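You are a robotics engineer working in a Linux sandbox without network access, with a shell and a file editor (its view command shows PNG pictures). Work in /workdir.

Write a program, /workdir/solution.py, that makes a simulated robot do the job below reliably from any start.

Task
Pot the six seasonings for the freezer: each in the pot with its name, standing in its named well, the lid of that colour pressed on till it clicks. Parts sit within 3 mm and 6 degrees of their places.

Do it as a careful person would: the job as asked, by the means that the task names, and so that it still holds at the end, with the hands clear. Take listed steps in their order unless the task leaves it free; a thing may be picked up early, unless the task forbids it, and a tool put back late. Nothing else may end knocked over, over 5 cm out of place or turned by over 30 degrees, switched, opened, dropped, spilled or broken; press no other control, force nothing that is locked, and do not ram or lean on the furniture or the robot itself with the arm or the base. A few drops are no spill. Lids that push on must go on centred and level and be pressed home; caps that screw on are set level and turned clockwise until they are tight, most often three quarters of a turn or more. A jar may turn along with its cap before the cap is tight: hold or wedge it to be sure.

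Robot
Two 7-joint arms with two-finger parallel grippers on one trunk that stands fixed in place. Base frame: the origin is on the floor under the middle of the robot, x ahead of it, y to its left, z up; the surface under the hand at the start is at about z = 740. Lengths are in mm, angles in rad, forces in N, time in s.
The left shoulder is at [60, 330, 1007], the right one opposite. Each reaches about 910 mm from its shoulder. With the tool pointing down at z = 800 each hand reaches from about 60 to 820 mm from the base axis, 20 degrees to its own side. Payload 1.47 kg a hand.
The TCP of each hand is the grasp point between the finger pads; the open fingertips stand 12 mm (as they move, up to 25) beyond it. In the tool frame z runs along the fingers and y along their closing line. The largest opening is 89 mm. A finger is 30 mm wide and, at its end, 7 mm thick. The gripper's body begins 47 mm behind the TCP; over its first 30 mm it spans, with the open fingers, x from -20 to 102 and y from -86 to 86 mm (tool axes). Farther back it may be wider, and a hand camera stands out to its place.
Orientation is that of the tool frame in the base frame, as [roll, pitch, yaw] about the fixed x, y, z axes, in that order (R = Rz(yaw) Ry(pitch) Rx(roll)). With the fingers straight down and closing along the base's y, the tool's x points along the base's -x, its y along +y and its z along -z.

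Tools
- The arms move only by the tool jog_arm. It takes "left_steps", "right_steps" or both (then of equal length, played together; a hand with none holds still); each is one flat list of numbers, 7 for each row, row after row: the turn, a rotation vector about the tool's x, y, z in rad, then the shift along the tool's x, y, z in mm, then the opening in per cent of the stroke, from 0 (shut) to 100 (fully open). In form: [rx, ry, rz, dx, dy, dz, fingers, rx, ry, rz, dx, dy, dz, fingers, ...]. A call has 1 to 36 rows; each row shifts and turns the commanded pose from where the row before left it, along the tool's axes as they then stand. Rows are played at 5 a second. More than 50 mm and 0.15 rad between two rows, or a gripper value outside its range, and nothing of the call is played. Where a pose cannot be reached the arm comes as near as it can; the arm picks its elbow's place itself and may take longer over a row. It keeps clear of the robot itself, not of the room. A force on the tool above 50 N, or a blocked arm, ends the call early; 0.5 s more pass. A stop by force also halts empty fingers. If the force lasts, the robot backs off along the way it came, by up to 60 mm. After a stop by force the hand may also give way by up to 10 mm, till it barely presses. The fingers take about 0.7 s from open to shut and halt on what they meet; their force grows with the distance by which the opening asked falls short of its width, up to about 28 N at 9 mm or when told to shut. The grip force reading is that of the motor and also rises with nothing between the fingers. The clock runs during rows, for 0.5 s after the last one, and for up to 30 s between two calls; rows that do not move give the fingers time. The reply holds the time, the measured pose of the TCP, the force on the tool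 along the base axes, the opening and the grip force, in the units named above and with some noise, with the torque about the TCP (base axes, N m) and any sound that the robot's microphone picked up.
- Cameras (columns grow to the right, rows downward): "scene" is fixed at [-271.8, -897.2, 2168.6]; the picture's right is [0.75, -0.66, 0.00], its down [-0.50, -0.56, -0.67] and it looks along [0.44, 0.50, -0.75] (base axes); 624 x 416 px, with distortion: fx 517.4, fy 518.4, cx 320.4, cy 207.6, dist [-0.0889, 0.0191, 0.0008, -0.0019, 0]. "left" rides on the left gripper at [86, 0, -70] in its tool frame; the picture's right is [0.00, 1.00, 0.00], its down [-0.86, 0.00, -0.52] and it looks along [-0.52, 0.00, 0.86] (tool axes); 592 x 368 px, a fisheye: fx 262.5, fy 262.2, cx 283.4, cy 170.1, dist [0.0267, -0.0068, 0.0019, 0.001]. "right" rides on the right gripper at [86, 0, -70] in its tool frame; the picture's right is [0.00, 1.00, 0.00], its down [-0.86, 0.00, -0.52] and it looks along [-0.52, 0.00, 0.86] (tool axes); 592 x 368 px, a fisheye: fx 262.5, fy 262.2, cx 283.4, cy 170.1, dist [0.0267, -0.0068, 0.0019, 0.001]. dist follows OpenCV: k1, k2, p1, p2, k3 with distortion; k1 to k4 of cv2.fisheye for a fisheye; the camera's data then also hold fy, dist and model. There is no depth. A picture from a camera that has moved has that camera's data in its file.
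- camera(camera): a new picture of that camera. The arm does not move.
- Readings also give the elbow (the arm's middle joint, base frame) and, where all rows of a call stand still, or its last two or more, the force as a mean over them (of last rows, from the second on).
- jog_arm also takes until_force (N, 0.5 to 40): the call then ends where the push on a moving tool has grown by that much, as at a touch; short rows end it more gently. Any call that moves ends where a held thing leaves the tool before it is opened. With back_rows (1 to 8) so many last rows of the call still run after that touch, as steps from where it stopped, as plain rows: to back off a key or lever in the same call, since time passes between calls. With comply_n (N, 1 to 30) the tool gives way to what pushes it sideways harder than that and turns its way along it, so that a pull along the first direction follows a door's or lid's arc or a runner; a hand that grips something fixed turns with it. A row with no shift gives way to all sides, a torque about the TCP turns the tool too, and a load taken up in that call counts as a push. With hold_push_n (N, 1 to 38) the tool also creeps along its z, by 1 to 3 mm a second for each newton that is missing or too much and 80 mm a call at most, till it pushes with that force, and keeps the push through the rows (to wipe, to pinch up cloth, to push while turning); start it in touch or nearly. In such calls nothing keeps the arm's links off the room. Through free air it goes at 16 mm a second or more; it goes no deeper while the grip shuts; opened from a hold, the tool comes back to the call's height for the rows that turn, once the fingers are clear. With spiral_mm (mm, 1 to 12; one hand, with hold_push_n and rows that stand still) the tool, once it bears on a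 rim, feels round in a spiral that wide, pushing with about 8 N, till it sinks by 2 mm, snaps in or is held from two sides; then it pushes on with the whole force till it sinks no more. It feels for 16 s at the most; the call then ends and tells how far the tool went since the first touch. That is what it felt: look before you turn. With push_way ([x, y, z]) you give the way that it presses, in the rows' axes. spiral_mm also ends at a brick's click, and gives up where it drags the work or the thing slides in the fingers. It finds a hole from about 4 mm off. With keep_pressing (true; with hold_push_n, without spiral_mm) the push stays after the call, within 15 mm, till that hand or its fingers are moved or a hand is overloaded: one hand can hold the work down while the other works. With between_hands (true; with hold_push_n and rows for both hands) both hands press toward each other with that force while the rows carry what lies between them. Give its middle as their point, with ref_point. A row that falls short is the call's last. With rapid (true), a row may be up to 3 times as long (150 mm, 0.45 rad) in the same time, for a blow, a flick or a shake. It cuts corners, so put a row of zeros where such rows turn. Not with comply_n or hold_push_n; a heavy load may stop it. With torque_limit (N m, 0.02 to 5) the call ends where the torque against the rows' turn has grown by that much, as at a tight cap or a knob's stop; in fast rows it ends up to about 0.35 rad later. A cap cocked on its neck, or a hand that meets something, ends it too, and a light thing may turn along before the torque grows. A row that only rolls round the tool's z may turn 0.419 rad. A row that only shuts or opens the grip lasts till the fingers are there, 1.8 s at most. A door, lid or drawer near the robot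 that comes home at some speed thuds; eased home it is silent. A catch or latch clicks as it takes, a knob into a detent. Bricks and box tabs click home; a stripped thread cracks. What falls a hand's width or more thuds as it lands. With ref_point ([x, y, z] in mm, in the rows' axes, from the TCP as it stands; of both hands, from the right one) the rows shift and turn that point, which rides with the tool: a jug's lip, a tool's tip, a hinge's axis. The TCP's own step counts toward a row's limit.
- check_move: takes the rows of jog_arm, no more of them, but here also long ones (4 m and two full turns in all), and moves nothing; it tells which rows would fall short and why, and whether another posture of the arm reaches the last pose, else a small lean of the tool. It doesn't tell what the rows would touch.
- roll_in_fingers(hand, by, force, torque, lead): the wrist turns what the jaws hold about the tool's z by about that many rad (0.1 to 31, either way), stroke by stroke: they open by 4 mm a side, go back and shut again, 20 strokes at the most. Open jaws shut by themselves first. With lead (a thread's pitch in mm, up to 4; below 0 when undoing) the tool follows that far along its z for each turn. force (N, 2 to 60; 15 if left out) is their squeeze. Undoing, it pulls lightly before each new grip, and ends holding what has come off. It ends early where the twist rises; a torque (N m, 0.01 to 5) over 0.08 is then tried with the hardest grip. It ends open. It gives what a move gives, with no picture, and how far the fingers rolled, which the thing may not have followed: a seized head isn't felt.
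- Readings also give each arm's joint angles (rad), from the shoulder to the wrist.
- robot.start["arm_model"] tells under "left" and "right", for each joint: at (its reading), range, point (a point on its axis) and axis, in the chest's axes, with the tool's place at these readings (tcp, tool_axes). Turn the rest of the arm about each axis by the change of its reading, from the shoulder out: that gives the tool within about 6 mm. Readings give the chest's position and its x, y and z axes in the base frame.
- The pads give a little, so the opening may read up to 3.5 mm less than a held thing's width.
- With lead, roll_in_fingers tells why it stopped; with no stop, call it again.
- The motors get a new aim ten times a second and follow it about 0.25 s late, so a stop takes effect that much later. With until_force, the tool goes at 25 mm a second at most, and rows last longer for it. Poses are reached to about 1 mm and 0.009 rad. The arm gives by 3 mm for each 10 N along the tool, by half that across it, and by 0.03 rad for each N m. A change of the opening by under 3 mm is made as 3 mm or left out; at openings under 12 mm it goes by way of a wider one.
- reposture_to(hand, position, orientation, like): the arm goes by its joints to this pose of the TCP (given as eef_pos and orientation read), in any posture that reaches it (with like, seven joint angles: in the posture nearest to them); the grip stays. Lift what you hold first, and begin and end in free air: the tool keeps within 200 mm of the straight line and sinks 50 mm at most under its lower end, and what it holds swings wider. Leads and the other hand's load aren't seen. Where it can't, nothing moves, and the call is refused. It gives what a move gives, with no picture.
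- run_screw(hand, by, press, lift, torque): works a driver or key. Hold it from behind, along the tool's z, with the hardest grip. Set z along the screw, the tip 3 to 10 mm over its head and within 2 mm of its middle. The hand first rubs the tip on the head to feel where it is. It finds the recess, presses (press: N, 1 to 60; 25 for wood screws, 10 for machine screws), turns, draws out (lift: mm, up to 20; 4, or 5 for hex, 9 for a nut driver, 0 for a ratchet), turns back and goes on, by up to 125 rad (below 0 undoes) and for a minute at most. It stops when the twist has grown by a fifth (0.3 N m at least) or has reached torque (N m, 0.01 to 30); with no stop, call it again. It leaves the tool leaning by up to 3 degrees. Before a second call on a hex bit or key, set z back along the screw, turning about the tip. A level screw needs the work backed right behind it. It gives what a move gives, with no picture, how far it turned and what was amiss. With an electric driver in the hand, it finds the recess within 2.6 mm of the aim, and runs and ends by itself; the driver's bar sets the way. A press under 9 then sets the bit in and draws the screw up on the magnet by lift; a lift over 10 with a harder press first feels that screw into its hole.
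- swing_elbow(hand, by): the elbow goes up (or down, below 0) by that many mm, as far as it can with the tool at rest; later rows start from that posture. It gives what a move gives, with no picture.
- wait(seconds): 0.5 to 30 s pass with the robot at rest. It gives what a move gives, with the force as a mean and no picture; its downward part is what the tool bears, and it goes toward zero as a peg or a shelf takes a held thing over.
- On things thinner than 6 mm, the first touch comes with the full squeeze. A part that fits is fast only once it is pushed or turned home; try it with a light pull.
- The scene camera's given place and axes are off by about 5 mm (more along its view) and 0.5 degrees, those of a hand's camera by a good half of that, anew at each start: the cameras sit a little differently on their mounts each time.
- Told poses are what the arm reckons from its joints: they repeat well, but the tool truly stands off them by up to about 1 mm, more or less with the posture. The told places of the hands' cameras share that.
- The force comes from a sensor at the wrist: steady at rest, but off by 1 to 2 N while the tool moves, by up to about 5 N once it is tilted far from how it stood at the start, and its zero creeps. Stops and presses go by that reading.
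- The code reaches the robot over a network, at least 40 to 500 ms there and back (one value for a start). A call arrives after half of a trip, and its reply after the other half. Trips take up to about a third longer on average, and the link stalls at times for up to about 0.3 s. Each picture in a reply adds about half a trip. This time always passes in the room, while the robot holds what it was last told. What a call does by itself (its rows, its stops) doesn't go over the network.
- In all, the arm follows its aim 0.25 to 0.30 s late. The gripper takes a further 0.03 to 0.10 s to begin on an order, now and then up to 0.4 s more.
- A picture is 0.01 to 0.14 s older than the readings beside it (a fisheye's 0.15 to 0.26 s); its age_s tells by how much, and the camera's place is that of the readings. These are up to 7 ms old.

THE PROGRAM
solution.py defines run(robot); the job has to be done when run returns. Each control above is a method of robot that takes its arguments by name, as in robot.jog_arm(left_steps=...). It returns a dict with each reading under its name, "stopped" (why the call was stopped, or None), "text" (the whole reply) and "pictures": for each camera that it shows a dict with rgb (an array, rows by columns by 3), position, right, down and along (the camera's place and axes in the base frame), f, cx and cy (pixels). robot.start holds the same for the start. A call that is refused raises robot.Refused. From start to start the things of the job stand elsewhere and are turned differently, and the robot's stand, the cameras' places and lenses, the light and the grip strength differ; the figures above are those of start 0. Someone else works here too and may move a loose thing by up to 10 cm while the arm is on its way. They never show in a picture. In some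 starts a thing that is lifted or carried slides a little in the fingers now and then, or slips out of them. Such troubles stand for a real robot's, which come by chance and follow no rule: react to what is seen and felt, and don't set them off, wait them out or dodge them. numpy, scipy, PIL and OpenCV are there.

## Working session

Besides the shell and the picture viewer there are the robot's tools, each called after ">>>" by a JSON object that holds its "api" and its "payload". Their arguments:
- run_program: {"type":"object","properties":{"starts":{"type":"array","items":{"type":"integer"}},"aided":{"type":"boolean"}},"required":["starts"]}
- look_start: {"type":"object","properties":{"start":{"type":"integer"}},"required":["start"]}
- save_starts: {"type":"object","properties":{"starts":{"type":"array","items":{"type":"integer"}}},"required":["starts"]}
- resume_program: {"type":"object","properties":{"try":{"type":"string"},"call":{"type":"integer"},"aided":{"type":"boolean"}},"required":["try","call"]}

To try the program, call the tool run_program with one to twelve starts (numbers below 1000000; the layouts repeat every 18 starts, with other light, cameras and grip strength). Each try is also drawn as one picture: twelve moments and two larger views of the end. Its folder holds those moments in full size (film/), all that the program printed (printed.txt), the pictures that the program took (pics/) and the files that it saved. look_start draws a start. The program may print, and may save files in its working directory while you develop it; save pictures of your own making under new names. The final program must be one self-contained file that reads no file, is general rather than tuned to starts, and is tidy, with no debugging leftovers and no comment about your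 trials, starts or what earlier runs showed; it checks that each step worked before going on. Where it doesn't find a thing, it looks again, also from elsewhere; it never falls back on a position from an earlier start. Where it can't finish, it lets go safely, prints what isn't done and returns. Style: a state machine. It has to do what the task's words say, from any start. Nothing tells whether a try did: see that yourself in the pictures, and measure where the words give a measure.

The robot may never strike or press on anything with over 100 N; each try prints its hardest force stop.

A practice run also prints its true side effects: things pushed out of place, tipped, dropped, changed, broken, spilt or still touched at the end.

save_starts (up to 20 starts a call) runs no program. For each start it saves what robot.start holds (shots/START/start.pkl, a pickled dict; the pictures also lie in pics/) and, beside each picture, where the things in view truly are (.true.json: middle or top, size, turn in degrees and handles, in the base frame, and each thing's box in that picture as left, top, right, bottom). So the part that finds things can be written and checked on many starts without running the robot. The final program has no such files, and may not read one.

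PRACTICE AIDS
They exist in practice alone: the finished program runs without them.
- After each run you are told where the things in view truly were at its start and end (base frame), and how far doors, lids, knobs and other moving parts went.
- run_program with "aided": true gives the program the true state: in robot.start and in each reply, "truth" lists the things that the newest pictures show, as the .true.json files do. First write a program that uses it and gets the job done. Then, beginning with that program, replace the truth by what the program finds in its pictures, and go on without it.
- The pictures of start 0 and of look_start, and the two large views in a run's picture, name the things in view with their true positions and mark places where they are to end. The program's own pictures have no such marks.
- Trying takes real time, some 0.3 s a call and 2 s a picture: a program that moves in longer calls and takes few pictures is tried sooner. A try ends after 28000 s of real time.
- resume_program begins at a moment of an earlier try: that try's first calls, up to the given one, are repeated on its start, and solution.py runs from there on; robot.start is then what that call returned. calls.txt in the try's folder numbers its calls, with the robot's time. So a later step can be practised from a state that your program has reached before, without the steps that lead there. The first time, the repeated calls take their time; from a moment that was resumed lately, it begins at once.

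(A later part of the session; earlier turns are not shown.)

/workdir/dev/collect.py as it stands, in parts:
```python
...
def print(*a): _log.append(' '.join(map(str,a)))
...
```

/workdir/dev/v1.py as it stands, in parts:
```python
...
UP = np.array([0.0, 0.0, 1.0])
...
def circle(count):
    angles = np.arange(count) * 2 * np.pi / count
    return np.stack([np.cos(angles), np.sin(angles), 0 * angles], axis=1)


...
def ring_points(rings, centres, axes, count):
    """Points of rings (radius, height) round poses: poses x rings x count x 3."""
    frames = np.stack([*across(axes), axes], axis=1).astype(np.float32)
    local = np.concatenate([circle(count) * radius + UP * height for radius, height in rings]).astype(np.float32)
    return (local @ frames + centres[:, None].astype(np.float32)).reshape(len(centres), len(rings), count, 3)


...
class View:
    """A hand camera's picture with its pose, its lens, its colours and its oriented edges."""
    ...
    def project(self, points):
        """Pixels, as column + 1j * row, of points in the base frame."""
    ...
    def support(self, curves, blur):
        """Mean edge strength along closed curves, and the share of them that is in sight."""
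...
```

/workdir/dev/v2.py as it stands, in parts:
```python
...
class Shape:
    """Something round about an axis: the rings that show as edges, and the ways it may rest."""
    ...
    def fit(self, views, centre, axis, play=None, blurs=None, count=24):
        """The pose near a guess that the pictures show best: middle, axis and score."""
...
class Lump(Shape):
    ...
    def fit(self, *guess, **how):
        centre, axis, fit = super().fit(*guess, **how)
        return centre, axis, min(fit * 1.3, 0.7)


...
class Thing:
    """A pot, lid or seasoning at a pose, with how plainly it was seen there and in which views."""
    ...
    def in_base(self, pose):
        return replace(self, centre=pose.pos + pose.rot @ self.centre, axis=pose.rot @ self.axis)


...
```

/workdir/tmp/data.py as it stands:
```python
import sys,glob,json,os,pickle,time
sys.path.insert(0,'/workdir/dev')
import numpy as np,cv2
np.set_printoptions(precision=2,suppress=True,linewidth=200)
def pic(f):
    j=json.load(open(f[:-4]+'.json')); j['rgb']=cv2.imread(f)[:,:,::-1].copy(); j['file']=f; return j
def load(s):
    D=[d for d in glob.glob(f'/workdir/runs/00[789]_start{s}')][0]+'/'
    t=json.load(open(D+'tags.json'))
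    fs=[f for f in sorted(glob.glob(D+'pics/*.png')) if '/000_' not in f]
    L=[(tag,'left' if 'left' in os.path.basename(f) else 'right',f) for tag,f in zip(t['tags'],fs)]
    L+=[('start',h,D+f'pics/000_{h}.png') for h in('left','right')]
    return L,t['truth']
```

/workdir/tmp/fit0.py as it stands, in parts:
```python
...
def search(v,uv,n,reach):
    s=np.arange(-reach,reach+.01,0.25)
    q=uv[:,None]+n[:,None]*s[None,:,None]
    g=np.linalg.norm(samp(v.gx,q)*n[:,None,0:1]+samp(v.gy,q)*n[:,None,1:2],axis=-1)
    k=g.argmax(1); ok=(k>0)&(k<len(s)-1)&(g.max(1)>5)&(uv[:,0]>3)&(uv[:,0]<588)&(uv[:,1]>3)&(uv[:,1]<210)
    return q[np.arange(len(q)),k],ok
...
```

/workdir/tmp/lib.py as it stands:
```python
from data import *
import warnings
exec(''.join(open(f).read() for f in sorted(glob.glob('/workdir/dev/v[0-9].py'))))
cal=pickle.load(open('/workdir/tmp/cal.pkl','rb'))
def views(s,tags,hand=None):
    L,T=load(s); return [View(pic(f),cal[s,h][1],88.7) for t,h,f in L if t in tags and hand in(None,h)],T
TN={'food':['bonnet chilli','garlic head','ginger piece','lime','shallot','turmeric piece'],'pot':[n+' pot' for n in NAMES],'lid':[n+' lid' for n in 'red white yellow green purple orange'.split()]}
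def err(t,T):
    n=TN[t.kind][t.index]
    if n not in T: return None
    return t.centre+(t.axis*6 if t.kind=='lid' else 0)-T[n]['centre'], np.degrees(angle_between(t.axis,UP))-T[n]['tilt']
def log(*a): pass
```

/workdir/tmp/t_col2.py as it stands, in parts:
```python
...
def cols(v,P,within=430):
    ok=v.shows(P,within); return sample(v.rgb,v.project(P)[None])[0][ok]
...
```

View /workdir/runs/010_start0/film.png

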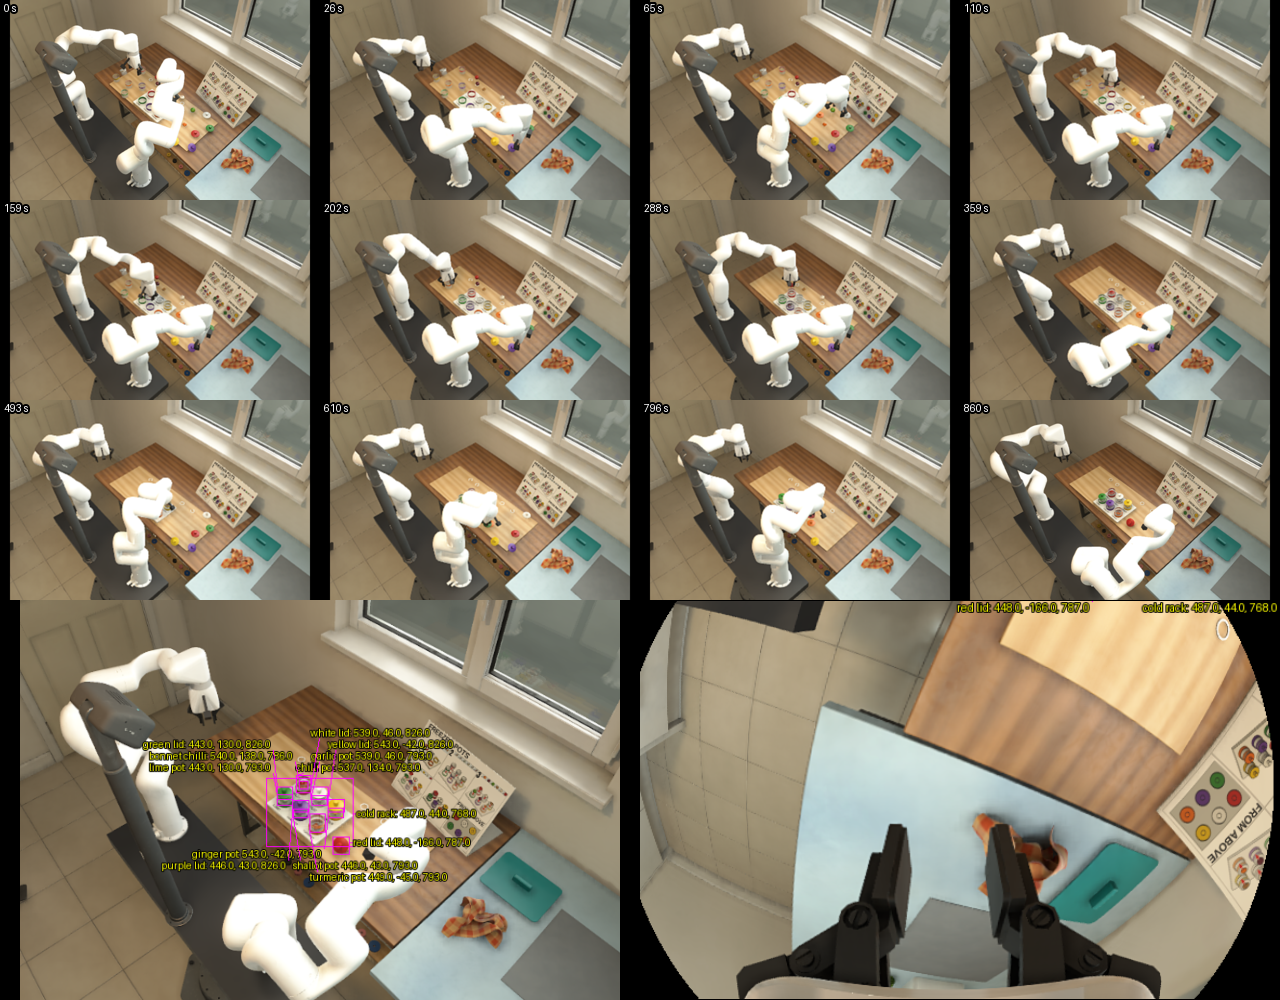

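```bash
cd /workdir; grep -v -e ' jog ' -e PIC runs/010_start0/log.txt | cut -c1-250 | awk 'NR<=60 || (NR>125 && NR<175)'
```

```text
prepare None
   reposture left [ 370.  480. 1000.] err [0.2 0.3 0. ] [-0.358, -0.45, -0.08, 2.377, -0.035, 1.213, -2.409] []
   reposture right [ 370. -480. 1000.] err [-0.5  0.  -0.5] [-0.347, -0.452, -0.089, 2.379, -0.04, 1.213, -2.402] []
survey None
   mount [ 3.48  0.58 -1.89 -3.34  2.42  1.58] 0.8623795437777576 Flat(x=np.float64(490.80213787806525), y=np.float64(44.6039526981168), yaw=np.float64(0.035011673671089386))
   mount [-0.1  -3.9   0.85 -2.93 -2.52 -1.35] 0.8523341108132803 Flat(x=np.float64(491.11989240343513), y=np.float64(42.470001267995755), yaw=np.float64(0.03274445460087707))
   scene Flat(x=np.float64(491.11989240343513), y=np.float64(42.470001267995755), yaw=np.float64(0.03274445460087707)) Flat(x=np.float64(542.0490207845866), y=np.float64(45.11037722707546), yaw=np.float64(0.030543261909900768)) Flat(x=np.float64(803.
    garlic lid [ 707.  -281.1  760.9] tilt 0 q 0.94
    chilli lid [ 527.5 -336.4  760. ] tilt 2 q 0.87 <err [-0.5 -1.5 -0. ] tilt 0>
    turmeric lid [ 563.6 -148.7  760.6] tilt 0 q 0.82
    lime lid [ 637.  -373.9  760.5] tilt 1 q 0.78 <err [ 0.1 -1.   0.5] tilt 0>
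    ginger lid [ 382.9 -285.8  759.1] tilt 29 q 0.71 <err [ 1.  -0.9  0.3] tilt 33>
    shallot lid [ 432.8 -394.7  757.7] tilt 25 q 0.69
    shallot pot [528.8 242.3 776.9] tilt 1 q 0.70 <err [-0.2  0.3 -0.1] tilt 0>
    lime pot [381.8 273.1 776.8] tilt 1 q 0.65 <err [-0.2  0.1 -0.2] tilt 0>
    ginger pot [433.7 461.4 776.6] tilt 1 q 0.62 <err [-0.3  0.4 -0.4] tilt 0>
    turmeric pot [465.6 335.  776.8] tilt 1 q 0.62 <err [-0.4  0.  -0.2] tilt 0>
    chilli pot [650.4 392.9 778.3] tilt 1 q 0.56 <err [-0.6 -0.1  1.3] tilt 0>
    garlic pot [526.7 487.2 774. ] tilt 29 q 0.53 <err [-0.3 -0.8  1. ] tilt 29>
    chilli [694.8 256.4 768.9] tilt 0 q 0.67 <err [1.8 1.4 2.9] tilt 0>
    lime [ 660.2 -184.6  770. ] tilt 0 q 0.67 <err [ 0.2 -0.6  1. ] tilt 10>
    shallot [651.  198.3 764.8] tilt 0 q 0.64 <err [ 0.   1.3 -3.2] tilt 11>
    turmeric [ 527.4 -232.   759.5] tilt 0 q 0.66 <err [-0.6 -0.  -0.5] tilt 4>
    garlic [694.2 -41.6 766.6] tilt 0 q 0.62 <err [ 1.2 -0.6 -2.4] tilt 0>
    ginger [650.2 118.9 760.3] tilt 0 q 0.61 <err [ 0.2 -1.1 -0.7] tilt 12>
choose None
approach chilli pot
   plan left 0.1 True [649.96 392.85 798.28] [ 0.02  0.   -1.  ] 0.94
   alone chilli pot [650.4 393.1 777.4] tilt 1 q 0.54 <err [-0.6  0.1  0.4] tilt 0> joint chilli pot [650.3 392.8 778.1] tilt 1 q 0.60 <err [-0.7 -0.2  1.1] tilt 0>
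grasp chilli pot
   plan left 0.0 True [649.83 392.84 798.12] [ 0.02  0.   -1.  ] 0.94
carry chilli pot
   plan 0.0 True [535.3  132.01 812.89] [-0. -0. -1.] 0.92
align chilli pot
   held [ 0.07 -0.   19.89] [ 0.  0. -1.] -> [-1.37  0.87 22.43] [ 0.01  0.   -1.  ] chilli pot [535.7 134.3 868.7] tilt 1 q 0.42 <err [ 0.7  1.3 -0.3] tilt 2>
   rack [491.37  44.15   2.06] 0.75
lower chilli pot
   touched True high -0.6
release chilli pot
verify chilli pot
   verify chilli pot [535.5 133.5 793.1] tilt 2 q -1.85 <err [0.5 0.5 0.1] tilt 0> [ 0.33 -0.33  0.07]
choose chilli pot
approach ginger pot
   plan left 0.0 True [433.65 461.07 796.62] [ 0.    0.02 -1.  ] 0.97
   alone ginger pot [433.5 461.2 778.1] tilt 1 q 0.56 <err [-0.5  0.2  1.1] tilt 0> joint ginger pot [433.8 461.7 776.8] tilt 1 q 0.64 <err [-0.2  0.7 -0.2] tilt 0>
grasp ginger pot
   plan left 0.0 True [433.69 461.27 796.77] [ 0.    0.02 -1.  ] 0.97
carry ginger pot
   plan 0.0 True [541.07 -42.22 813.75] [-0. -0. -1.] 0.92
align ginger pot
   held [-0.49  0.   20.75] [ 0.  0. -1.] -> [-0.25 -0.29 21.48] [ 0. -0. -1.] ginger pot [540.2 -41.4 869.2] tilt 0 q 0.38 <err [0.2 0.6 0.2] tilt 2>
   rack [489.58  45.48   1.72] 0.76
lower ginger pot
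   touched True high 2.1
release ginger pot
verify ginger pot
   verify chilli pot [541.5 -41.3 792.8] tilt 2 q -1.85 <err [   6.5 -174.3   -0.2] tilt 0> [ 2.32 -0.25 -0.23]
choose ginger pot
approach shallot pot
   plan left 0.0 True [528.68 242.12 796.87] [ 0.    0.01 -1.  ] 0.97
grasp shallot
   plan left 0.1 True [651.31 198.71 782.22] [ 0.  0. -1.] 1.27
carry shallot
   plan 0.0 True [444.48  43.02 845.71] [ 0.  0. -1.] 1.16
align shallot
   held [ 0.5  -0.   16.96] [ 0. -0. -1.] -> [-3.98  0.45 21.59] [ 0.  0. -1.] shallot [447.   46.1 870. ] tilt 0 q 0.65 <err [ 4.   4.1 -7. ] tilt 13>
   rack [491.24  44.22   2.  ] 0.75
lower shallot
   touched False high 0.3
release shallot
verify shallot
   verify shallot [440.7  45.5 782.6] tilt 0 q 0.69 <err [ 0.7  1.5 -5.4] tilt 15> [-3.58  2.96 -3.39]
choose shallot
approach chilli
   plan left 0.1 True [694.8  256.39 786.28] [ 0.  0. -1.] 1.16
   alone chilli [694.8 256.7 766.1] tilt 0 q 0.70 <err [1.8 1.7 0.1] tilt 0> joint chilli [694.3 256.  768.8] tilt 0 q 0.68 <err [1.3 1.  2.8] tilt 0>
grasp chilli
   plan left 0.1 True [694.32 255.96 786.12] [ 0.  0. -1.] 1.16
carry chilli
   plan 0.0 True [535.01 133.67 845.67] [ 0.  0. -1.] 1.18
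align chilli
   held [-0.2  -0.   17.72] [ 0. -0. -1.] -> [-0.42 -0.25 19.12] [ 0. -0. -1.] chilli [535.2 134.4 872. ] tilt 0 q 0.69 <err [1.2 1.4 2. ] tilt 3>
   rack [490.97  44.11   2.03] 0.65
lower chilli
   touched False high 0.0
release chilli
verify chilli
   verify chilli [540.5 138.3 784.7] tilt 0 q 0.65 <err [ 1.5  1.3 -1.3] tilt 1> [ 5.71  4.53 -1.28]
choose chilli
approach lime
   plan right 0.1 True [ 660.25 -184.64  787.28] [ 0.  0. -1.] 1.02
   alone lime [ 659.9 -184.2  771.1] tilt 0 q 0.70 <err [-0.1 -0.2  2.1] tilt 10> joint lime [ 660.2 -184.6  770.3] tilt 0 q 0.69 <err [ 0.2 -0.6  1.3] tilt 10>
grasp lime
   plan right 0.0 True [ 660.24 -184.58  787.58] [ 0.  0. -1.] 1.02
carry lime
   plan 0.0 True [441.26 130.29 845.63] [ 0.  0. -1.] 1.14
align lime
   held [ 0.39  0.   17.72] [-0.  0. -1.] -> [-0.66  0.7  19.85] [-0.  0. -1.] lime [440.1 129.7 868.9] tilt 0 q 0.57 <err [ 1.1 -1.3 -1.1] tilt 9>
   rack [490.66  42.84   2.05] 0.73
lower lime
   touched False high 0.1
release lime
verify lime
   verify lime [440.4 129.4 786.7] tilt 0 q 0.68 <err [ 1.4 -0.6 -1.3] tilt 15> [-0.13  0.31  0.72]
choose lime
approach garlic
   plan right 1.0 True [691.1  -43.41 783.52] [ 0.18  0.1  -0.98] 3.04
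   alone garlic [694.1 -41.9 768.6] tilt 0 q 0.70 <err [ 1.1 -0.9 -0.4] tilt 0> joint garlic [693.9 -42.1 766.9] tilt 0 q 0.69 <err [ 0.9 -1.1 -2.1] tilt 0>
grasp garlic
```

```bash
cd /workdir; f=runs/010_start0/log.txt; n=$(grep -n 'approach .* lid' $f | head -1 | cut -d: -f1); tail -n +$n $f | grep -v PIC | grep -E 'hold_push|until_force|held|pot off|touched|^!!|^align|verify |check|reposture|rack|plan [0-9]' | sed -e "s/'push_way.*}//; s/stopped in row/stop/; s/(right hand): the force on the tool changed.*//; s/jog right//" | cut -c1-215 | head -130
```

```text
    10 {'until_force': 5} [ 562.1  -147.57  787.38] err [ 0.4  -0.33  0.12] F [0.0, -0.6, -0.1] w 39.2 t 420.1 []
   plan 0.0 True [446.62 -46.71 848.49] [ 0. -0. -1.] 1.16
align turmeric lid
   held [ 0.86 -0.   28.49] [-0.  0. -1.] -> [ 2.49  0.44 29.23] [-0.22 -0.   -0.98] turmeric lid [443.2 -45.7 860.1] tilt 12 q 0.56
   rack [490.91  43.14   1.58] 0.7
   pot off [-0.33 -0.15  0.  ] turmeric pot [446.  -46.3 793. ] tilt 0 q 1.00 <err [ 0.  -0.3  0. ] tilt 0>
    10 {'until_force': 5} [442.38 -44.67 842.07] err [ 0.52 -0.33  9.83] F [-0.2, -0.8, 0.5] w 19.6 t 429.4 ["stop 7 
   touched True high 2.8
    4 {'hold_push_n': 28,  [442.9 -45.  851.9] err [ 1.7  1.1 -0.9] F [-7.6, -9.4, 29.2] w 19.6 t 430.8 []
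    4 {'hold_push_n': 33,  [444.6 -43.9 851. ] err [ 0.5  0.4 -0.3] F [-7.2, -9.7, 32.8] w 19.6 t 432.3 []
    4 {'hold_push_n': 38,  [445.1 -43.5 850.7] err [0.6 0.1 0. ] F [-9.0, -11.0, 37.3] w 19.6 t 433.7 []
!! the lid did not click
   plan 11.3 False [ 424.43 -162.86  789.07] [ 0.21 -0.06 -0.98] 0.69
align turmeric lid
   held [ 2.49  0.44 29.23] [-0.22 -0.   -0.98] -> [ 2.11  0.12 28.1 ] [-0.17  0.   -0.99] turmeric lid [ 427.9 -164.2  862.1] tilt 3 q 0.56
    14 {'until_force': 5} [ 425.85 -162.91  781.06] err [1.15 0.11 8.44] F [-0.3, -0.4, -0.4] w 19.6 t 444.5 ["stop 11 
   touched True high 1.4
    10 {'until_force': 5} [ 432.29 -166.04  786.43] err [ 0.81 -0.36  0.67] F [-0.4, -0.7, 1.8] w 39.6 t 468.3 []
   plan 0.0 True [446.17 -45.43 849.06] [ 0. -0. -1.] 5.09
align turmeric lid
   held [ 0.64  0.   29.06] [ 0. -0. -1.] -> [-0.69  0.67 28.7 ] [-0.14 -0.   -0.99] turmeric lid [444.6 -46.1 859.5] tilt 9 q 0.53
   rack [490.73  42.31   2.02] 0.57
   pot off [0.07 0.87 0.  ] turmeric pot [446.9 -46.4 793. ] tilt 0 q 1.00 <err [-1.1 -1.4  0. ] tilt 0>
    10 {'until_force': 5} [448.84 -50.92 841.29] err [0.66 0.12 9.21] F [-0.8, -0.5, 1.2] w 19.6 t 477.6 ["stop 8 
   touched True high 2.2
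    4 {'hold_push_n': 28,  [449.5 -50.8 850.5] err [ 1.4  0.1 -1.1] F [-10.2, -7.0, 28.2] w 19.6 t 479.0 []
    4 {'hold_push_n': 33,  [450.9 -50.7 849.4] err [-0.1  0.1 -0.4] F [-12.2, -8.2, 32.5] w 19.6 t 480.5 []
    4 {'hold_push_n': 38,  [450.8 -50.6 849. ] err [-0.1  0.1 -0.5] F [-13.8, -8.6, 37.7] w 19.6 t 481.9 []
!! the lid did not click
   plan 0.1 True [448.77 -51.79 848.29] [-0.04  0.14 -0.99] 5.07
align turmeric lid
   held [-0.69  0.67 28.7 ] [-0.14 -0.   -0.99] -> [ 0.66  0.82 28.26] [-0.2   0.   -0.98] turmeric lid [446.8 -49.1 862.1] tilt 3 q 0.54
   rack [490.88  42.65   2.32] 0.6
   pot off [0.12 0.16 0.  ] turmeric pot [447.6 -47.  793. ] tilt 0 q 1.00 <err [-0.4 -1.  -0. ] tilt 0>
    10 {'until_force': 5} [449.71 -51.75 840.8 ] err [-0.31  0.35 10.7 ] F [-1.0, -0.3, 0.9] w 19.6 t 490.3 ["stop 7 
   touched True high 3.7
    4 {'hold_push_n': 28,  [449.4 -51.4 851.5] err [ 1.3  0.7 -1.4] F [-9.6, -6.7, 27.9] w 19.6 t 491.8 []
    4 {'hold_push_n': 33,  [450.7 -50.7 850.1] err [ 0.1  0.2 -0.1] F [-11.4, -6.3, 31.9] w 19.6 t 493.2 []
    4 {'hold_push_n': 38,  [450.8 -50.5 850. ] err [0.2 0.1 0. ] F [-15.0, -9.1, 38.4] w 19.6 t 494.6 []
!! the lid did not click
   plan 10.9 False [ 459.17 -167.66  787.8 ] [ 0.    0.2  -0.98] 5.1
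align turmeric lid
   held [ 0.66  0.82 28.26] [-0.2   0.   -0.98] -> [-1.29  0.53 29.22] [-0.06  0.   -1.  ] turmeric lid [ 456.9 -160.7  861.2] tilt 8 q 0.54
    14 {'until_force': 5} [ 458.89 -165.71  782.07] err [-0.29  1.01  6.13] F [-0.7, -0.7, 0.9] w 19.6 t 506.1 ["stop 13 
   touched True high -0.9
    10 {'until_force': 5} [ 459.03 -163.81  787.29] err [-0.83  0.41  0.61] F [-0.6, -0.4, 0.0] w 39.2 t 532.7 []
   plan 0.0 True [447.3  -46.52 848.69] [-0.    0.01 -1.  ] 5.08
align turmeric lid
   held [ 0.91 -0.   28.68] [-0.01  0.   -1.  ] -> [ 1.99  0.05 29.17] [-0.22 -0.   -0.98] turmeric lid [448.  -49.2 861.4] tilt 11 q 0.57
   rack [491.45  42.43   2.11] 0.57
   pot off [0.38 0.4  0.  ] turmeric pot [448.1 -46.8 793. ] tilt 0 q 1.00 <err [ 0.1 -0.8  0. ] tilt 0>
    10 {'until_force': 5} [449.27 -51.05 841.91] err [-0.07  0.35 10.19] F [-0.8, -0.3, 1.0] w 19.6 t 541.7 ["stop 7 
   touched True high 3.2
    4 {'hold_push_n': 28,  [449.2 -50.7 852.1] err [ 1.2  0.7 -1.4] F [-9.7, -5.8, 28.9] w 19.6 t 543.2 []
    4 {'hold_push_n': 33,  [450.4 -50.  850.7] err [0.1 0.1 0. ] F [-11.2, -7.0, 32.7] w 19.6 t 544.6 []
    4 {'hold_push_n': 38,  [450.5 -49.9 850.7] err [0.3 0.1 0. ] F [-13.8, -8.7, 38.6] w 19.6 t 546.0 []
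!! the lid did not click
   plan 11.0 False [ 458.4  -166.91  788.91] [ 0.    0.22 -0.98] 5.1
align turmeric lid
   held [ 1.99  0.05 29.17] [-0.22 -0.   -0.98] -> [ 2.49  0.65 28.77] [-0.24 -0.   -0.97] turmeric lid [ 457.4 -164.1  862.2] tilt 2 q 0.47
    14 {'until_force': 5} [ 459.   -167.14  781.51] err [-0.2  -0.16  9.29] F [-0.6, -0.3, 0.4] w 19.6 t 556.8 ["stop 11 
   touched True high 2.3
    10 {'until_force': 5} [ 636.1  -374.46  788.04] err [ 0.6  -0.14  0.06] F [-1.0, -0.4, -0.1] w 38.9 t 569.8 []
   plan 0.0 True [441.19 128.72 847.77] [-0.  0. -1.] 5.07
align lime lid
   held [ 0.14  0.   27.77] [-0. -0. -1.] -> [ 1.28  0.46 28.98] [-0.19 -0.   -0.98] lime lid [441.4 126.4 861.4] tilt 11 q 0.55 <err [-0.2 -2.7 -0.7] tilt 2>
   rack [490.6   42.56   1.88] 0.63
   pot off [-0.21  0.99  0.  ] lime pot [440.5 130.  793. ] tilt 0 q 1.00 <err [-0.5 -1.   0. ] tilt 0>
    10 {'until_force': 5} [443.04 126.52 841.7 ] err [0.36 0.98 9.8 ] F [-0.9, -0.2, 0.3] w 19.6 t 581.4 ["stop 7 
   touched True high 2.8
    4 {'hold_push_n': 28,  [443.4 127.5 851.5] err [ 1.1  0.9 -0.6] F [-8.6, -9.7, 27.9] w 19.3 t 582.9 []
    4 {'hold_push_n': 33,  [444.5 128.4 850.9] err [0.3 0.1 0. ] F [-10.2, -11.4, 33.4] w 19.3 t 584.3 []
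    4 {'hold_push_n': 38,  [444.8 128.5 850.9] err [0.3 0.  0.1] F [-11.9, -13.2, 38.0] w 19.3 t 585.7 []
!! the lid did not click
   plan 0.2 True [443.25 125.53 848.7 ] [-0.09  0.16 -0.98] 5.06
align lime lid
   held [ 1.28  0.46 28.98] [-0.19 -0.   -0.98] -> [ 1.94  0.54 28.45] [-0.21 -0.   -0.98] lime lid [440.2 126.8 862.3] tilt 2 q 0.59 <err [ 0.2 -3.  -0.7] tilt 7>
   rack [490.92  42.46   1.77] 0.65
   pot off [0.46 0.04 0.  ] lime pot [441.7 129.  793. ] tilt 0 q 1.00 <err [-0.3 -2.   0. ] tilt 0>
    10 {'until_force': 5} [444.2  125.75 841.22] err [ 0.2   0.15 10.68] F [-1.1, -0.4, 0.7] w 19.3 t 594.1 ["stop 8 
   touched True high 3.7
    4 {'hold_push_n': 28,  [444.4 125.9 851.9] err [ 1.1  0.9 -1.6] F [-8.3, -8.0, 26.3] w 19.3 t 595.7 []
    4 {'hold_push_n': 33,  [445.5 126.8 850.3] err [ 0.2  0.4 -0.2] F [-10.2, -10.2, 33.8] w 19.3 t 597.1 []
    4 {'hold_push_n': 38,  [445.7 127.2 850.1] err [ 1.  -0.3 -0.1] F [-11.9, -13.1, 39.2] w 19.3 t 598.6 []
!! the lid did not click
   plan 11.8 False [636.06 -71.18 788.22] [ 0.    0.21 -0.98] 5.13
align lime lid
   held [ 1.94  0.54 28.45] [-0.21 -0.   -0.98] -> [-0.06  0.56 29.61] [-0.08 -0.   -1.  ] lime lid [635.1 -66.5 862.1] tilt 8 q 0.57 <err [-0.9 -0.3 -1. ] tilt 8>
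    14 {'until_force': 5} [ 428.93 -165.89  782.51] err [-0.53  0.49 33.39] F [-1.2, -0.5, 0.8] w 19.3 t 610.1 ["stop 6 
   touched True high 26.4
   jog left 10 {'until_force': 5} [ 415.78 -167.55  792.63] err [ 0.02 -0.25  0.97] F [0.2, -0.8, 1.1] w 38.9 t 648.0 []
   plan 0.0 True [441.36 129.05 847.27] [-0. -0. -1.] 1.01
align lime lid
   held [ 0.16  0.   27.27] [ 0. -0. -1.] -> [-1.56  0.58 29.75] [-0.14 -0.   -0.99] lime lid [442.8 130.9 861.6] tilt 8 q 0.57 <err [-0.5  0.3 -1.4] tilt 2>
   rack [491.84  44.41   2.1 ] 0.7
   pot off [0.67 0.22 0.  ] lime pot [442.3 130.9 793. ] tilt 0 q 1.00 <err [ 0.3 -0.1  0. ] tilt 0>
   jog left 10 {'until_force': 5} [437.73 127.53 842.26] err [ 0.87 -0.63  8.84] F [0.8, -0.2, 0.5] w 19.3 t 657.6 ["stop 8 (left hand): the force on the tool changed by as much as was asked; the commanded pose now 
   touched True high 1.8
   jog left 4 {'hold_push_n': 28,  [438.6 126.9 851.1] err [ 0.1 -0.4 -3.4] F [-8.8, 6.6, 28.4] w 19.3 t 659.0 []
   jog left 4 {'hold_push_n': 33,  [438.7 126.5 847.7] err [ 0.1 -0.1 -0.1] F [-10.6, 7.9, 33.5] w 19.3 t 660.5 []
   jog left 4 {'hold_push_n': 38,  [438.8 126.4 847.6] err [-0.4 -0.2 -0.5] F [-12.0, 9.6, 38.2] w 19.3 t 662.0 ['heard: snap']
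verify lime lid
   verify lime lid [441.7 130.2 821.5] tilt 1 q 0.68 <err [-0.2  0.3  1.5] tilt 0> [ 0.02 -0.42  1.54]
    10 {'until_force': 5} [ 706.77 -280.94  788.63] err [-0.17 -0.36 -0.03] F [-0.5, -0.2, -0.3] w 38.9 t 679.9 []
   plan 0.0 True [538.94  46.1  847.59] [-0.  0. -1.] 0.93
align garlic lid
   held [ 0.12  0.   27.59] [ 0. -0. -1.] -> [ 0.92  0.42 31.42] [-0.14 -0.   -0.99] garlic lid [538.1  46.4 859.7] tilt 8 q 0.37
   rack [491.04  43.44   2.11] 0.62
   pot off [-0.77 -0.95  0.  ] garlic pot [537.2  44.2 793. ] tilt 0 q 1.00 <err [-0.8 -0.8  0. ] tilt 0>
    10 {'until_force': 5} [533.82  44.69 844.24] err [-0.02  0.61  8.36] F [-0.6, -0.2, -0.2] w 19.3 t 690.2 ["stop 9 
   touched True high 1.4
    4 {'hold_push_n': 28,  [533.8  45.3 852.6] err [ 2.6  1.  -4.8] F [-0.4, -4.7, 23.6] w 18.7 t 691.6 ['heard: snap']
verify garlic lid
   verify garlic lid [538.4  44.2 819.2] tilt 1 q 0.59 [ 0.36 -0.96 -0.78]
    10 {'until_force': 5} [ 433.86 -406.24  781.74] err [ 0.64 -0.56  0.46] F [-0.3, -0.1, -0.2] w 38.9 t 706.3 []
   plan 0.0 True [444.67  41.54 848.21] [ 0. -0. -1.] 1.03
align shallot lid
   held [ 0.68 -0.   28.21] [-0. -0. -1.] -> [ 1.19  0.84 29.25] [-0.14 -0.   -0.99] shallot lid [443.6  42.3 861.5] tilt 8 q 0.53
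   rack [490.67  42.98   1.88] 0.6
   pot off [-0.1  0.   0. ] shallot pot [443.6  41.4 793. ] tilt 0 q 1.00 <err [-1.4 -0.6 -0. ] tilt 0>
    10 {'until_force': 5} [440.42  41.43 842.12] err [-0.32  0.47  7.58] F [-0.1, -0.3, 0.4] w 19.6 t 716.4 ["stop 8 
   touched True high 0.6
    4 {'hold_push_n': 28,  [440.1  41.9 849.7] err [ 0.3  2.4 -2.6] F [-3.8, -6.3, 26.1] w 19.6 t 717.9 ['heard: snap']
verify shallot lid
   verify shallot lid [444.   42.5 820.9] tilt 1 q 0.58 [0.31 1.08 0.9 ]
    10 {'until_force': 5} [ 526.47 -334.17  787.75] err [-0.47 -0.53  0.15] F [-0.6, -0.3, -0.5] w 38.9 t 732.3 []
   plan 1.6 True [534.9  132.44 847.66] [-0.01  0.   -1.  ] 1.03
   check right [1.897, -0.927, -1.798, 2.187, -1.157, 1.056, -1.326] right hand would fall short: row 9, 10, 11, 12 (row 9: joint 1 at its end (1 is at the shoulder); short by 57.0 mm and 0.07 rad; another posture o
!! it found no way there; nothing moved
   plan 1.7 True [534.83 132.35 847.66] [-0.    0.01 -1.  ] 1.82
```

```bash
cd /workdir; f=runs/010_start0/log.txt; grep -B1 '   held' $f | grep -A1 PIC | paste - - - | awk '{print $2, $0}' | grep lid | cut -c1-260 | sed 's/held.*->//' | head -24; ls runs/010_start0/pics | head -8; ls runs/010_start0/pics/*.png | wc -l; grep -E 'check|reposture|no way' $f | cut -c1-420
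```

```text
56    PIC 56 cpu 65	    [ 2.49  0.44 29.23] [-0.22 -0.   -0.98] turmeric lid [443.2 -45.7 860.1] tilt 12 q 0.56	--
57    PIC 57 cpu 65	    [ 2.11  0.12 28.1 ] [-0.17  0.   -0.99] turmeric lid [ 427.9 -164.2  862.1] tilt 3 q 0.56	--
62    PIC 62 cpu 67	    [-0.69  0.67 28.7 ] [-0.14 -0.   -0.99] turmeric lid [444.6 -46.1 859.5] tilt 9 q 0.53	--
63    PIC 63 cpu 68	    [ 0.66  0.82 28.26] [-0.2   0.   -0.98] turmeric lid [446.8 -49.1 862.1] tilt 3 q 0.54	--
64    PIC 64 cpu 69	    [-1.29  0.53 29.22] [-0.06  0.   -1.  ] turmeric lid [ 456.9 -160.7  861.2] tilt 8 q 0.54	--
69    PIC 69 cpu 70	    [ 1.99  0.05 29.17] [-0.22 -0.   -0.98] turmeric lid [448.  -49.2 861.4] tilt 11 q 0.57	--
70    PIC 70 cpu 71	    [ 2.49  0.65 28.77] [-0.24 -0.   -0.97] turmeric lid [ 457.4 -164.1  862.2] tilt 2 q 0.47	--
72    PIC 72 cpu 72	    [ 1.28  0.46 28.98] [-0.19 -0.   -0.98] lime lid [441.4 126.4 861.4] tilt 11 q 0.55 <err [-0.2 -2.7 -0.7] tilt 2>	--
73    PIC 73 cpu 73	    [ 1.94  0.54 28.45] [-0.21 -0.   -0.98] lime lid [440.2 126.8 862.3] tilt 2 q 0.59 <err [ 0.2 -3.  -0.7] tilt 7>	--
74    PIC 74 cpu 74	    [-0.06  0.56 29.61] [-0.08 -0.   -1.  ] lime lid [635.1 -66.5 862.1] tilt 8 q 0.57 <err [-0.9 -0.3 -1. ] tilt 8>	--
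79    PIC 79 cpu 76	    [-1.56  0.58 29.75] [-0.14 -0.   -0.99] lime lid [442.8 130.9 861.6] tilt 8 q 0.57 <err [-0.5  0.3 -1.4] tilt 2>	--
82    PIC 82 cpu 78	    [ 0.92  0.42 31.42] [-0.14 -0.   -0.99] garlic lid [538.1  46.4 859.7] tilt 8 q 0.37	--
85    PIC 85 cpu 79	    [ 1.19  0.84 29.25] [-0.14 -0.   -0.99] shallot lid [443.6  42.3 861.5] tilt 8 q 0.53	--
88    PIC 88 cpu 81	    [ 0.29  0.31 26.09] [ 0.07 -0.   -1.  ] chilli lid [534.7 131.9 863.9] tilt 3 q 0.52 <err [ 1.  -0.9  2.9] tilt 3>	--
89    PIC 89 cpu 82	    [ 2.1   0.81 29.02] [-0.18 -0.   -0.98] chilli lid [538.2 132.5 861.2] tilt 14 q 0.53 <err [ 1.9 -0.3  0. ] tilt 5>	--
90    PIC 90 cpu 82	    [-0.8   0.76 28.8 ] [-0.15 -0.   -0.99] chilli lid [535. 134. 862.] tilt 2 q 0.58 <err [-0.9 -1.2 -1. ] tilt 10>	--
91    PIC 91 cpu 83	    [-0.15  0.68 28.53] [-0.17 -0.   -0.99] chilli lid [534.3 131.4 861.3] tilt 1 q 0.56 <err [-0.7 -1.5 -0.7] tilt 8>	--
92    PIC 92 cpu 83	    [-0.95  0.65 29.15] [-0.16 -0.   -0.99] chilli lid [ 457.5 -162.9  861.2] tilt 0 q 0.47 <err [-1.5  0.1 -1.8] tilt 8>	--
94    PIC 94 cpu 84	    [ 2.6   0.33 26.36] [ 0.12 -0.   -0.99] ginger lid [540.4 -46.5 865.9] tilt 1 q 0.48 <err [-1.5 -1.4  4.9] tilt 2>	--
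95    PIC 95 cpu 85	    [ 2.66  0.37 26.29] [ 0.12 -0.   -0.99] ginger lid [542.9 -39.  865.2] tilt 0 q 0.48 <err [-1.1 -1.   4.2] tilt 2>	--
96    PIC 96 cpu 85	    [ 2.61  0.35 27.16] [ 0.1  0.  -1. ] ginger lid [542.  -40.1 864.2] tilt 1 q 0.48 <err [-0.9  0.   3.2] tilt 1>	
000_left.json
000_left.png
000_right.json
000_right.png
000_scene.json
000_scene.png
007_left.json
007_left.png
100
   reposture left [ 370.  480. 1000.] err [0.2 0.3 0. ] [-0.358, -0.45, -0.08, 2.377, -0.035, 1.213, -2.409] []
   reposture right [ 370. -480. 1000.] err [-0.5  0.  -0.5] [-0.347, -0.452, -0.089, 2.379, -0.04, 1.213, -2.402] []
   check right [1.897, -0.927, -1.798, 2.187, -1.157, 1.056, -1.326] right hand would fall short: row 9, 10, 11, 12 (row 9: joint 1 at its end (1 is at the shoulder); short by 57.0 mm and 0.07 rad; another posture of the arm reaches the last pose)
!! it found no way there; nothing moved
   check right [1.752, -0.831, -1.482, 2.108, -0.925, 1.278, -1.431] right hand would fall short: row 6, 7, 8, 9 (row 6: joint 1 at its end (1 is at the shoulder); short by 56.0 mm and 0.017 rad; another posture of the arm reaches the last pose)
!! it found no way there; nothing moved
   check right [1.752, -0.831, -1.482, 2.108, -0.925, 1.278, -1.431] right hand would fall short: row 6, 7, 8, 9 (row 6: joint 1 at its end (1 is at the shoulder); short by 55.0 mm and 0.122 rad; another posture of the arm reaches the last pose)
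!! it found no way there; nothing moved
   check right [1.752, -0.831, -1.482, 2.108, -0.925, 1.278, -1.431] right hand would fall short: row 6, 7, 8, 9 (row 6: joint 1 at its end (1 is at the shoulder); short by 55.0 mm and 0.227 rad; another posture of the arm reaches the last pose)
   reposture right [534.63 132.4  910.  ] err [ 0.17  0.1  -0.1 ] [0.777, 0.733, -0.009, 1.155, 0.009, 1.244, 0.241] []
```

```bash
cd /workdir/tmp; cat > rl.py <<'E'
from lib import *
import re
class Run:
    def __init__(s,name):
        s.d=f'/workdir/runs/{name}/'; s.log=open(s.d+'log.txt').read().split('\n')
        s.files=[f for f in sorted(glob.glob(s.d+'pics/*.png'),key=lambda f:int(os.path.basename(f).split('_')[0])) if '/000_' not in f]
        m=[np.array(re.search(r'\[(.*?)\]',l).group(1).split(),float)/[1,1,1,1e3,1e3,1e3] for l in s.log if l.startswith('   mount')]
        s.mount={'left':m[-2],'right':m[-1]}
    def view(s,n,width):
        f=s.files[n-1]; p=pic(f); return View(p,s.mount['left' if 'left' in os.path.basename(f) else 'right'],width)
def overlay(v,curves,centre,half=70,k=4,cols=((255,0,0),(0,255,255),(0,0,0),(255,255,255))):
    c=v.project(centre[None])[0]; x0,y0=int(c.real)-half,int(c.imag)-half
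    im=cv2.copyMakeBorder(v.lens['rgb'][:,:,::-1],200,200,200,200,cv2.BORDER_CONSTANT)[y0+200:y0+200+2*half,x0+200:x0+200+2*half]
    im=cv2.resize(im,None,fx=k,fy=k,interpolation=cv2.INTER_CUBIC)
    for i,P in enumerate(curves):
        for q in v.project(P.reshape(-1,3)): cv2.circle(im,(int((q.real-x0+.5)*k),int((q.imag-y0+.5)*k)),1,cols[i%len(cols)],-1)
    return im
def sheet(ims,cols,out='/workdir/tmp/a.png'):
    ims=list(ims)
    while len(ims)%cols: ims.append(np.zeros_like(ims[0]))
    cv2.imwrite(out,np.vstack([np.hstack(ims[i:i+cols]) for i in range(0,len(ims),cols)]))
E
cat > t_x.py <<'E'
from rl import *
r=Run('010_start0'); ims=[]
for n in (56,72,79,82,85,94):
    v=r.view(n,19.6); t=Thing('lid',0,np.array([0.5,0.5,28.3]),-UP).in_base(v.tool)
    ims.append(overlay(v,[ring_points([(29,0),(10,20)],t.centre[None],t.axis[None],40),ring_points([(29,-2),(10,0)],t.centre[None],t.axis[None],40)],t.centre+5*UP,66))
sheet(ims,3)
E
python t_x.py
```

```text
(no output)
```

View /workdir/tmp/a.png

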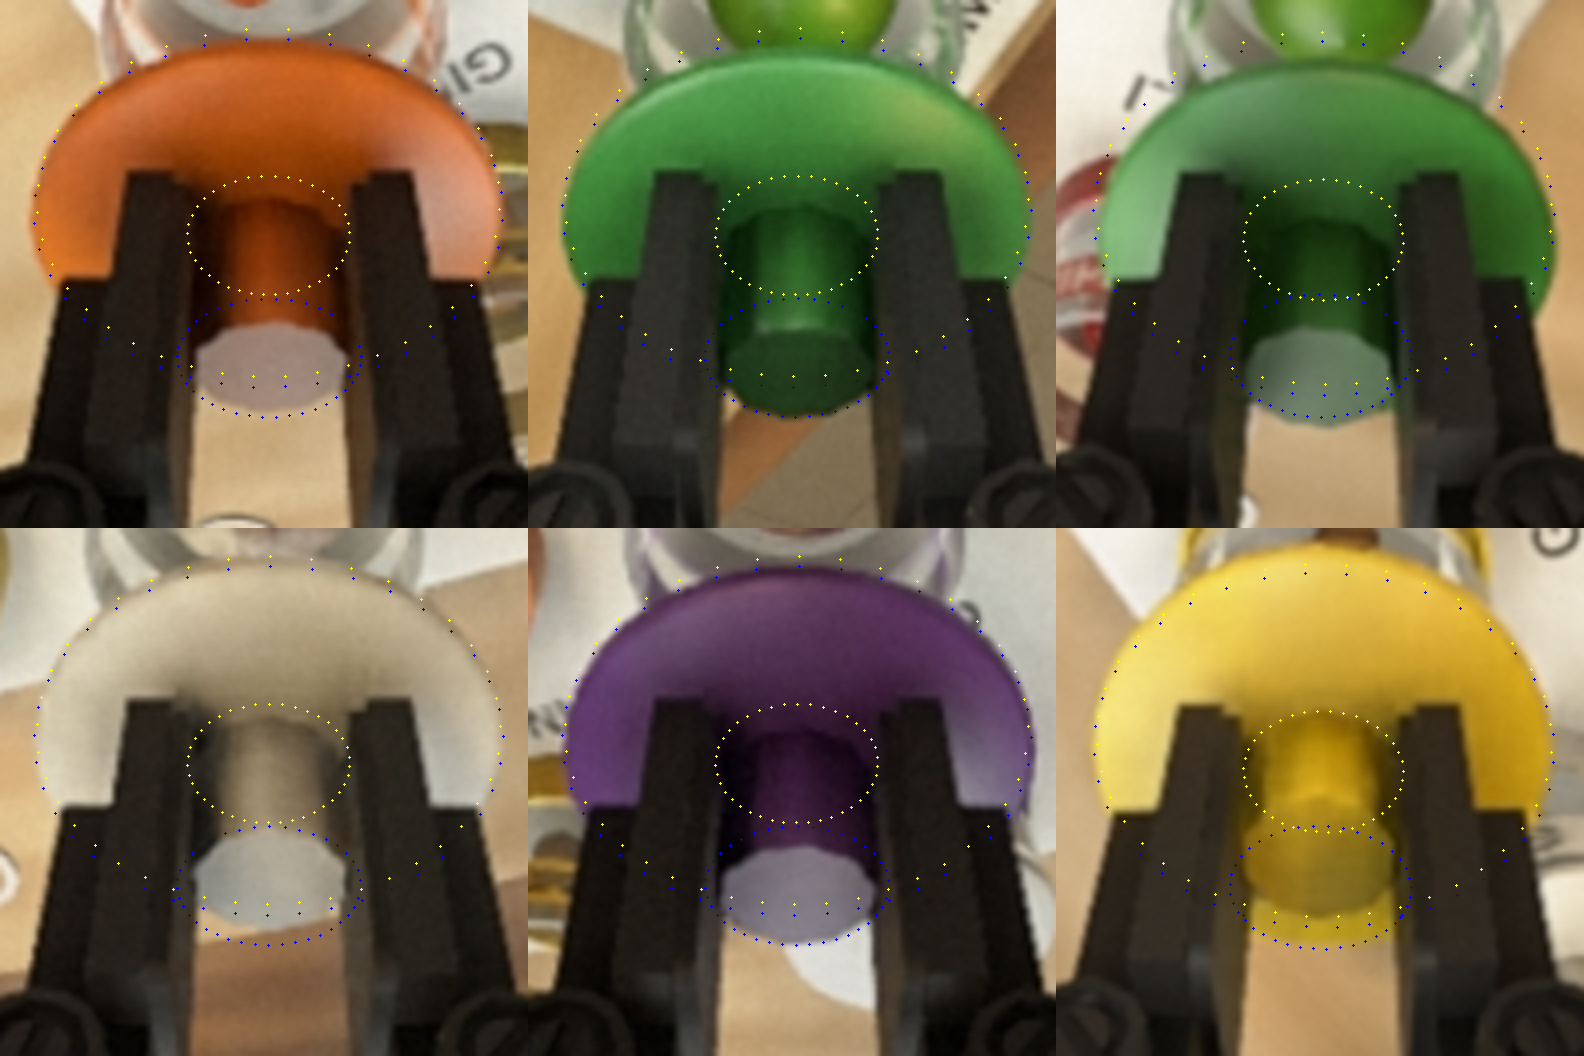

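```bash
cd /workdir/tmp; cat > t_x.py <<'E'
from rl import *
rs=np.arange(5,32.1,.25); hs=np.arange(-9,25.1,.5)
acc=np.zeros((len(hs),len(rs))); n=0
disc=Shape([(29,0),(8,20)],None,None,[(25,-8),(29,-1),(10,20)])
for s in range(18):
    L,T=load(s)
    for name in ('red lid','yellow lid','green lid'):
        t=T.get(name)
        if not t or t['tilt']>0 or t['centre'][2]!=766: continue
        vs=[View(pic(f),cal[s,h][1],88.7) for tag,h,f in L if tag==name]
        c=np.array([*t['centre'][:2],760.])
        c,_,_=disc.fit(vs,c,UP,np.diag([1,1,0,0,0,0])[:2],count=40)
        P=np.array([[circle(30)*r+UP*h for r in rs] for h in hs])+c
        for v in vs:
            a,b=v.support(P.reshape(-1,1,30,3),0); acc+=a.reshape(acc.shape); n+=1
acc/=n
from scipy.ndimage import maximum_filter
for i,j in zip(*np.where((acc==maximum_filter(acc,5))&(acc>.15))): print(rs[j],hs[i],acc[i,j].round(2))
cv2.imwrite('a.png',cv2.resize((np.clip(acc[::-1],0,1)*255).astype(np.uint8),None,fx=4,fy=8,interpolation=0))
E
python t_x.py
```

```text
5.25 -8.0 0.42
29.25 0.5 1.31
9.25 3.5 0.43
15.0 7.5 0.22
12.5 12.0 0.35
10.25 17.0 0.48
20.0 17.0 0.42
8.25 20.0 0.75
17.0 21.5 0.45
```

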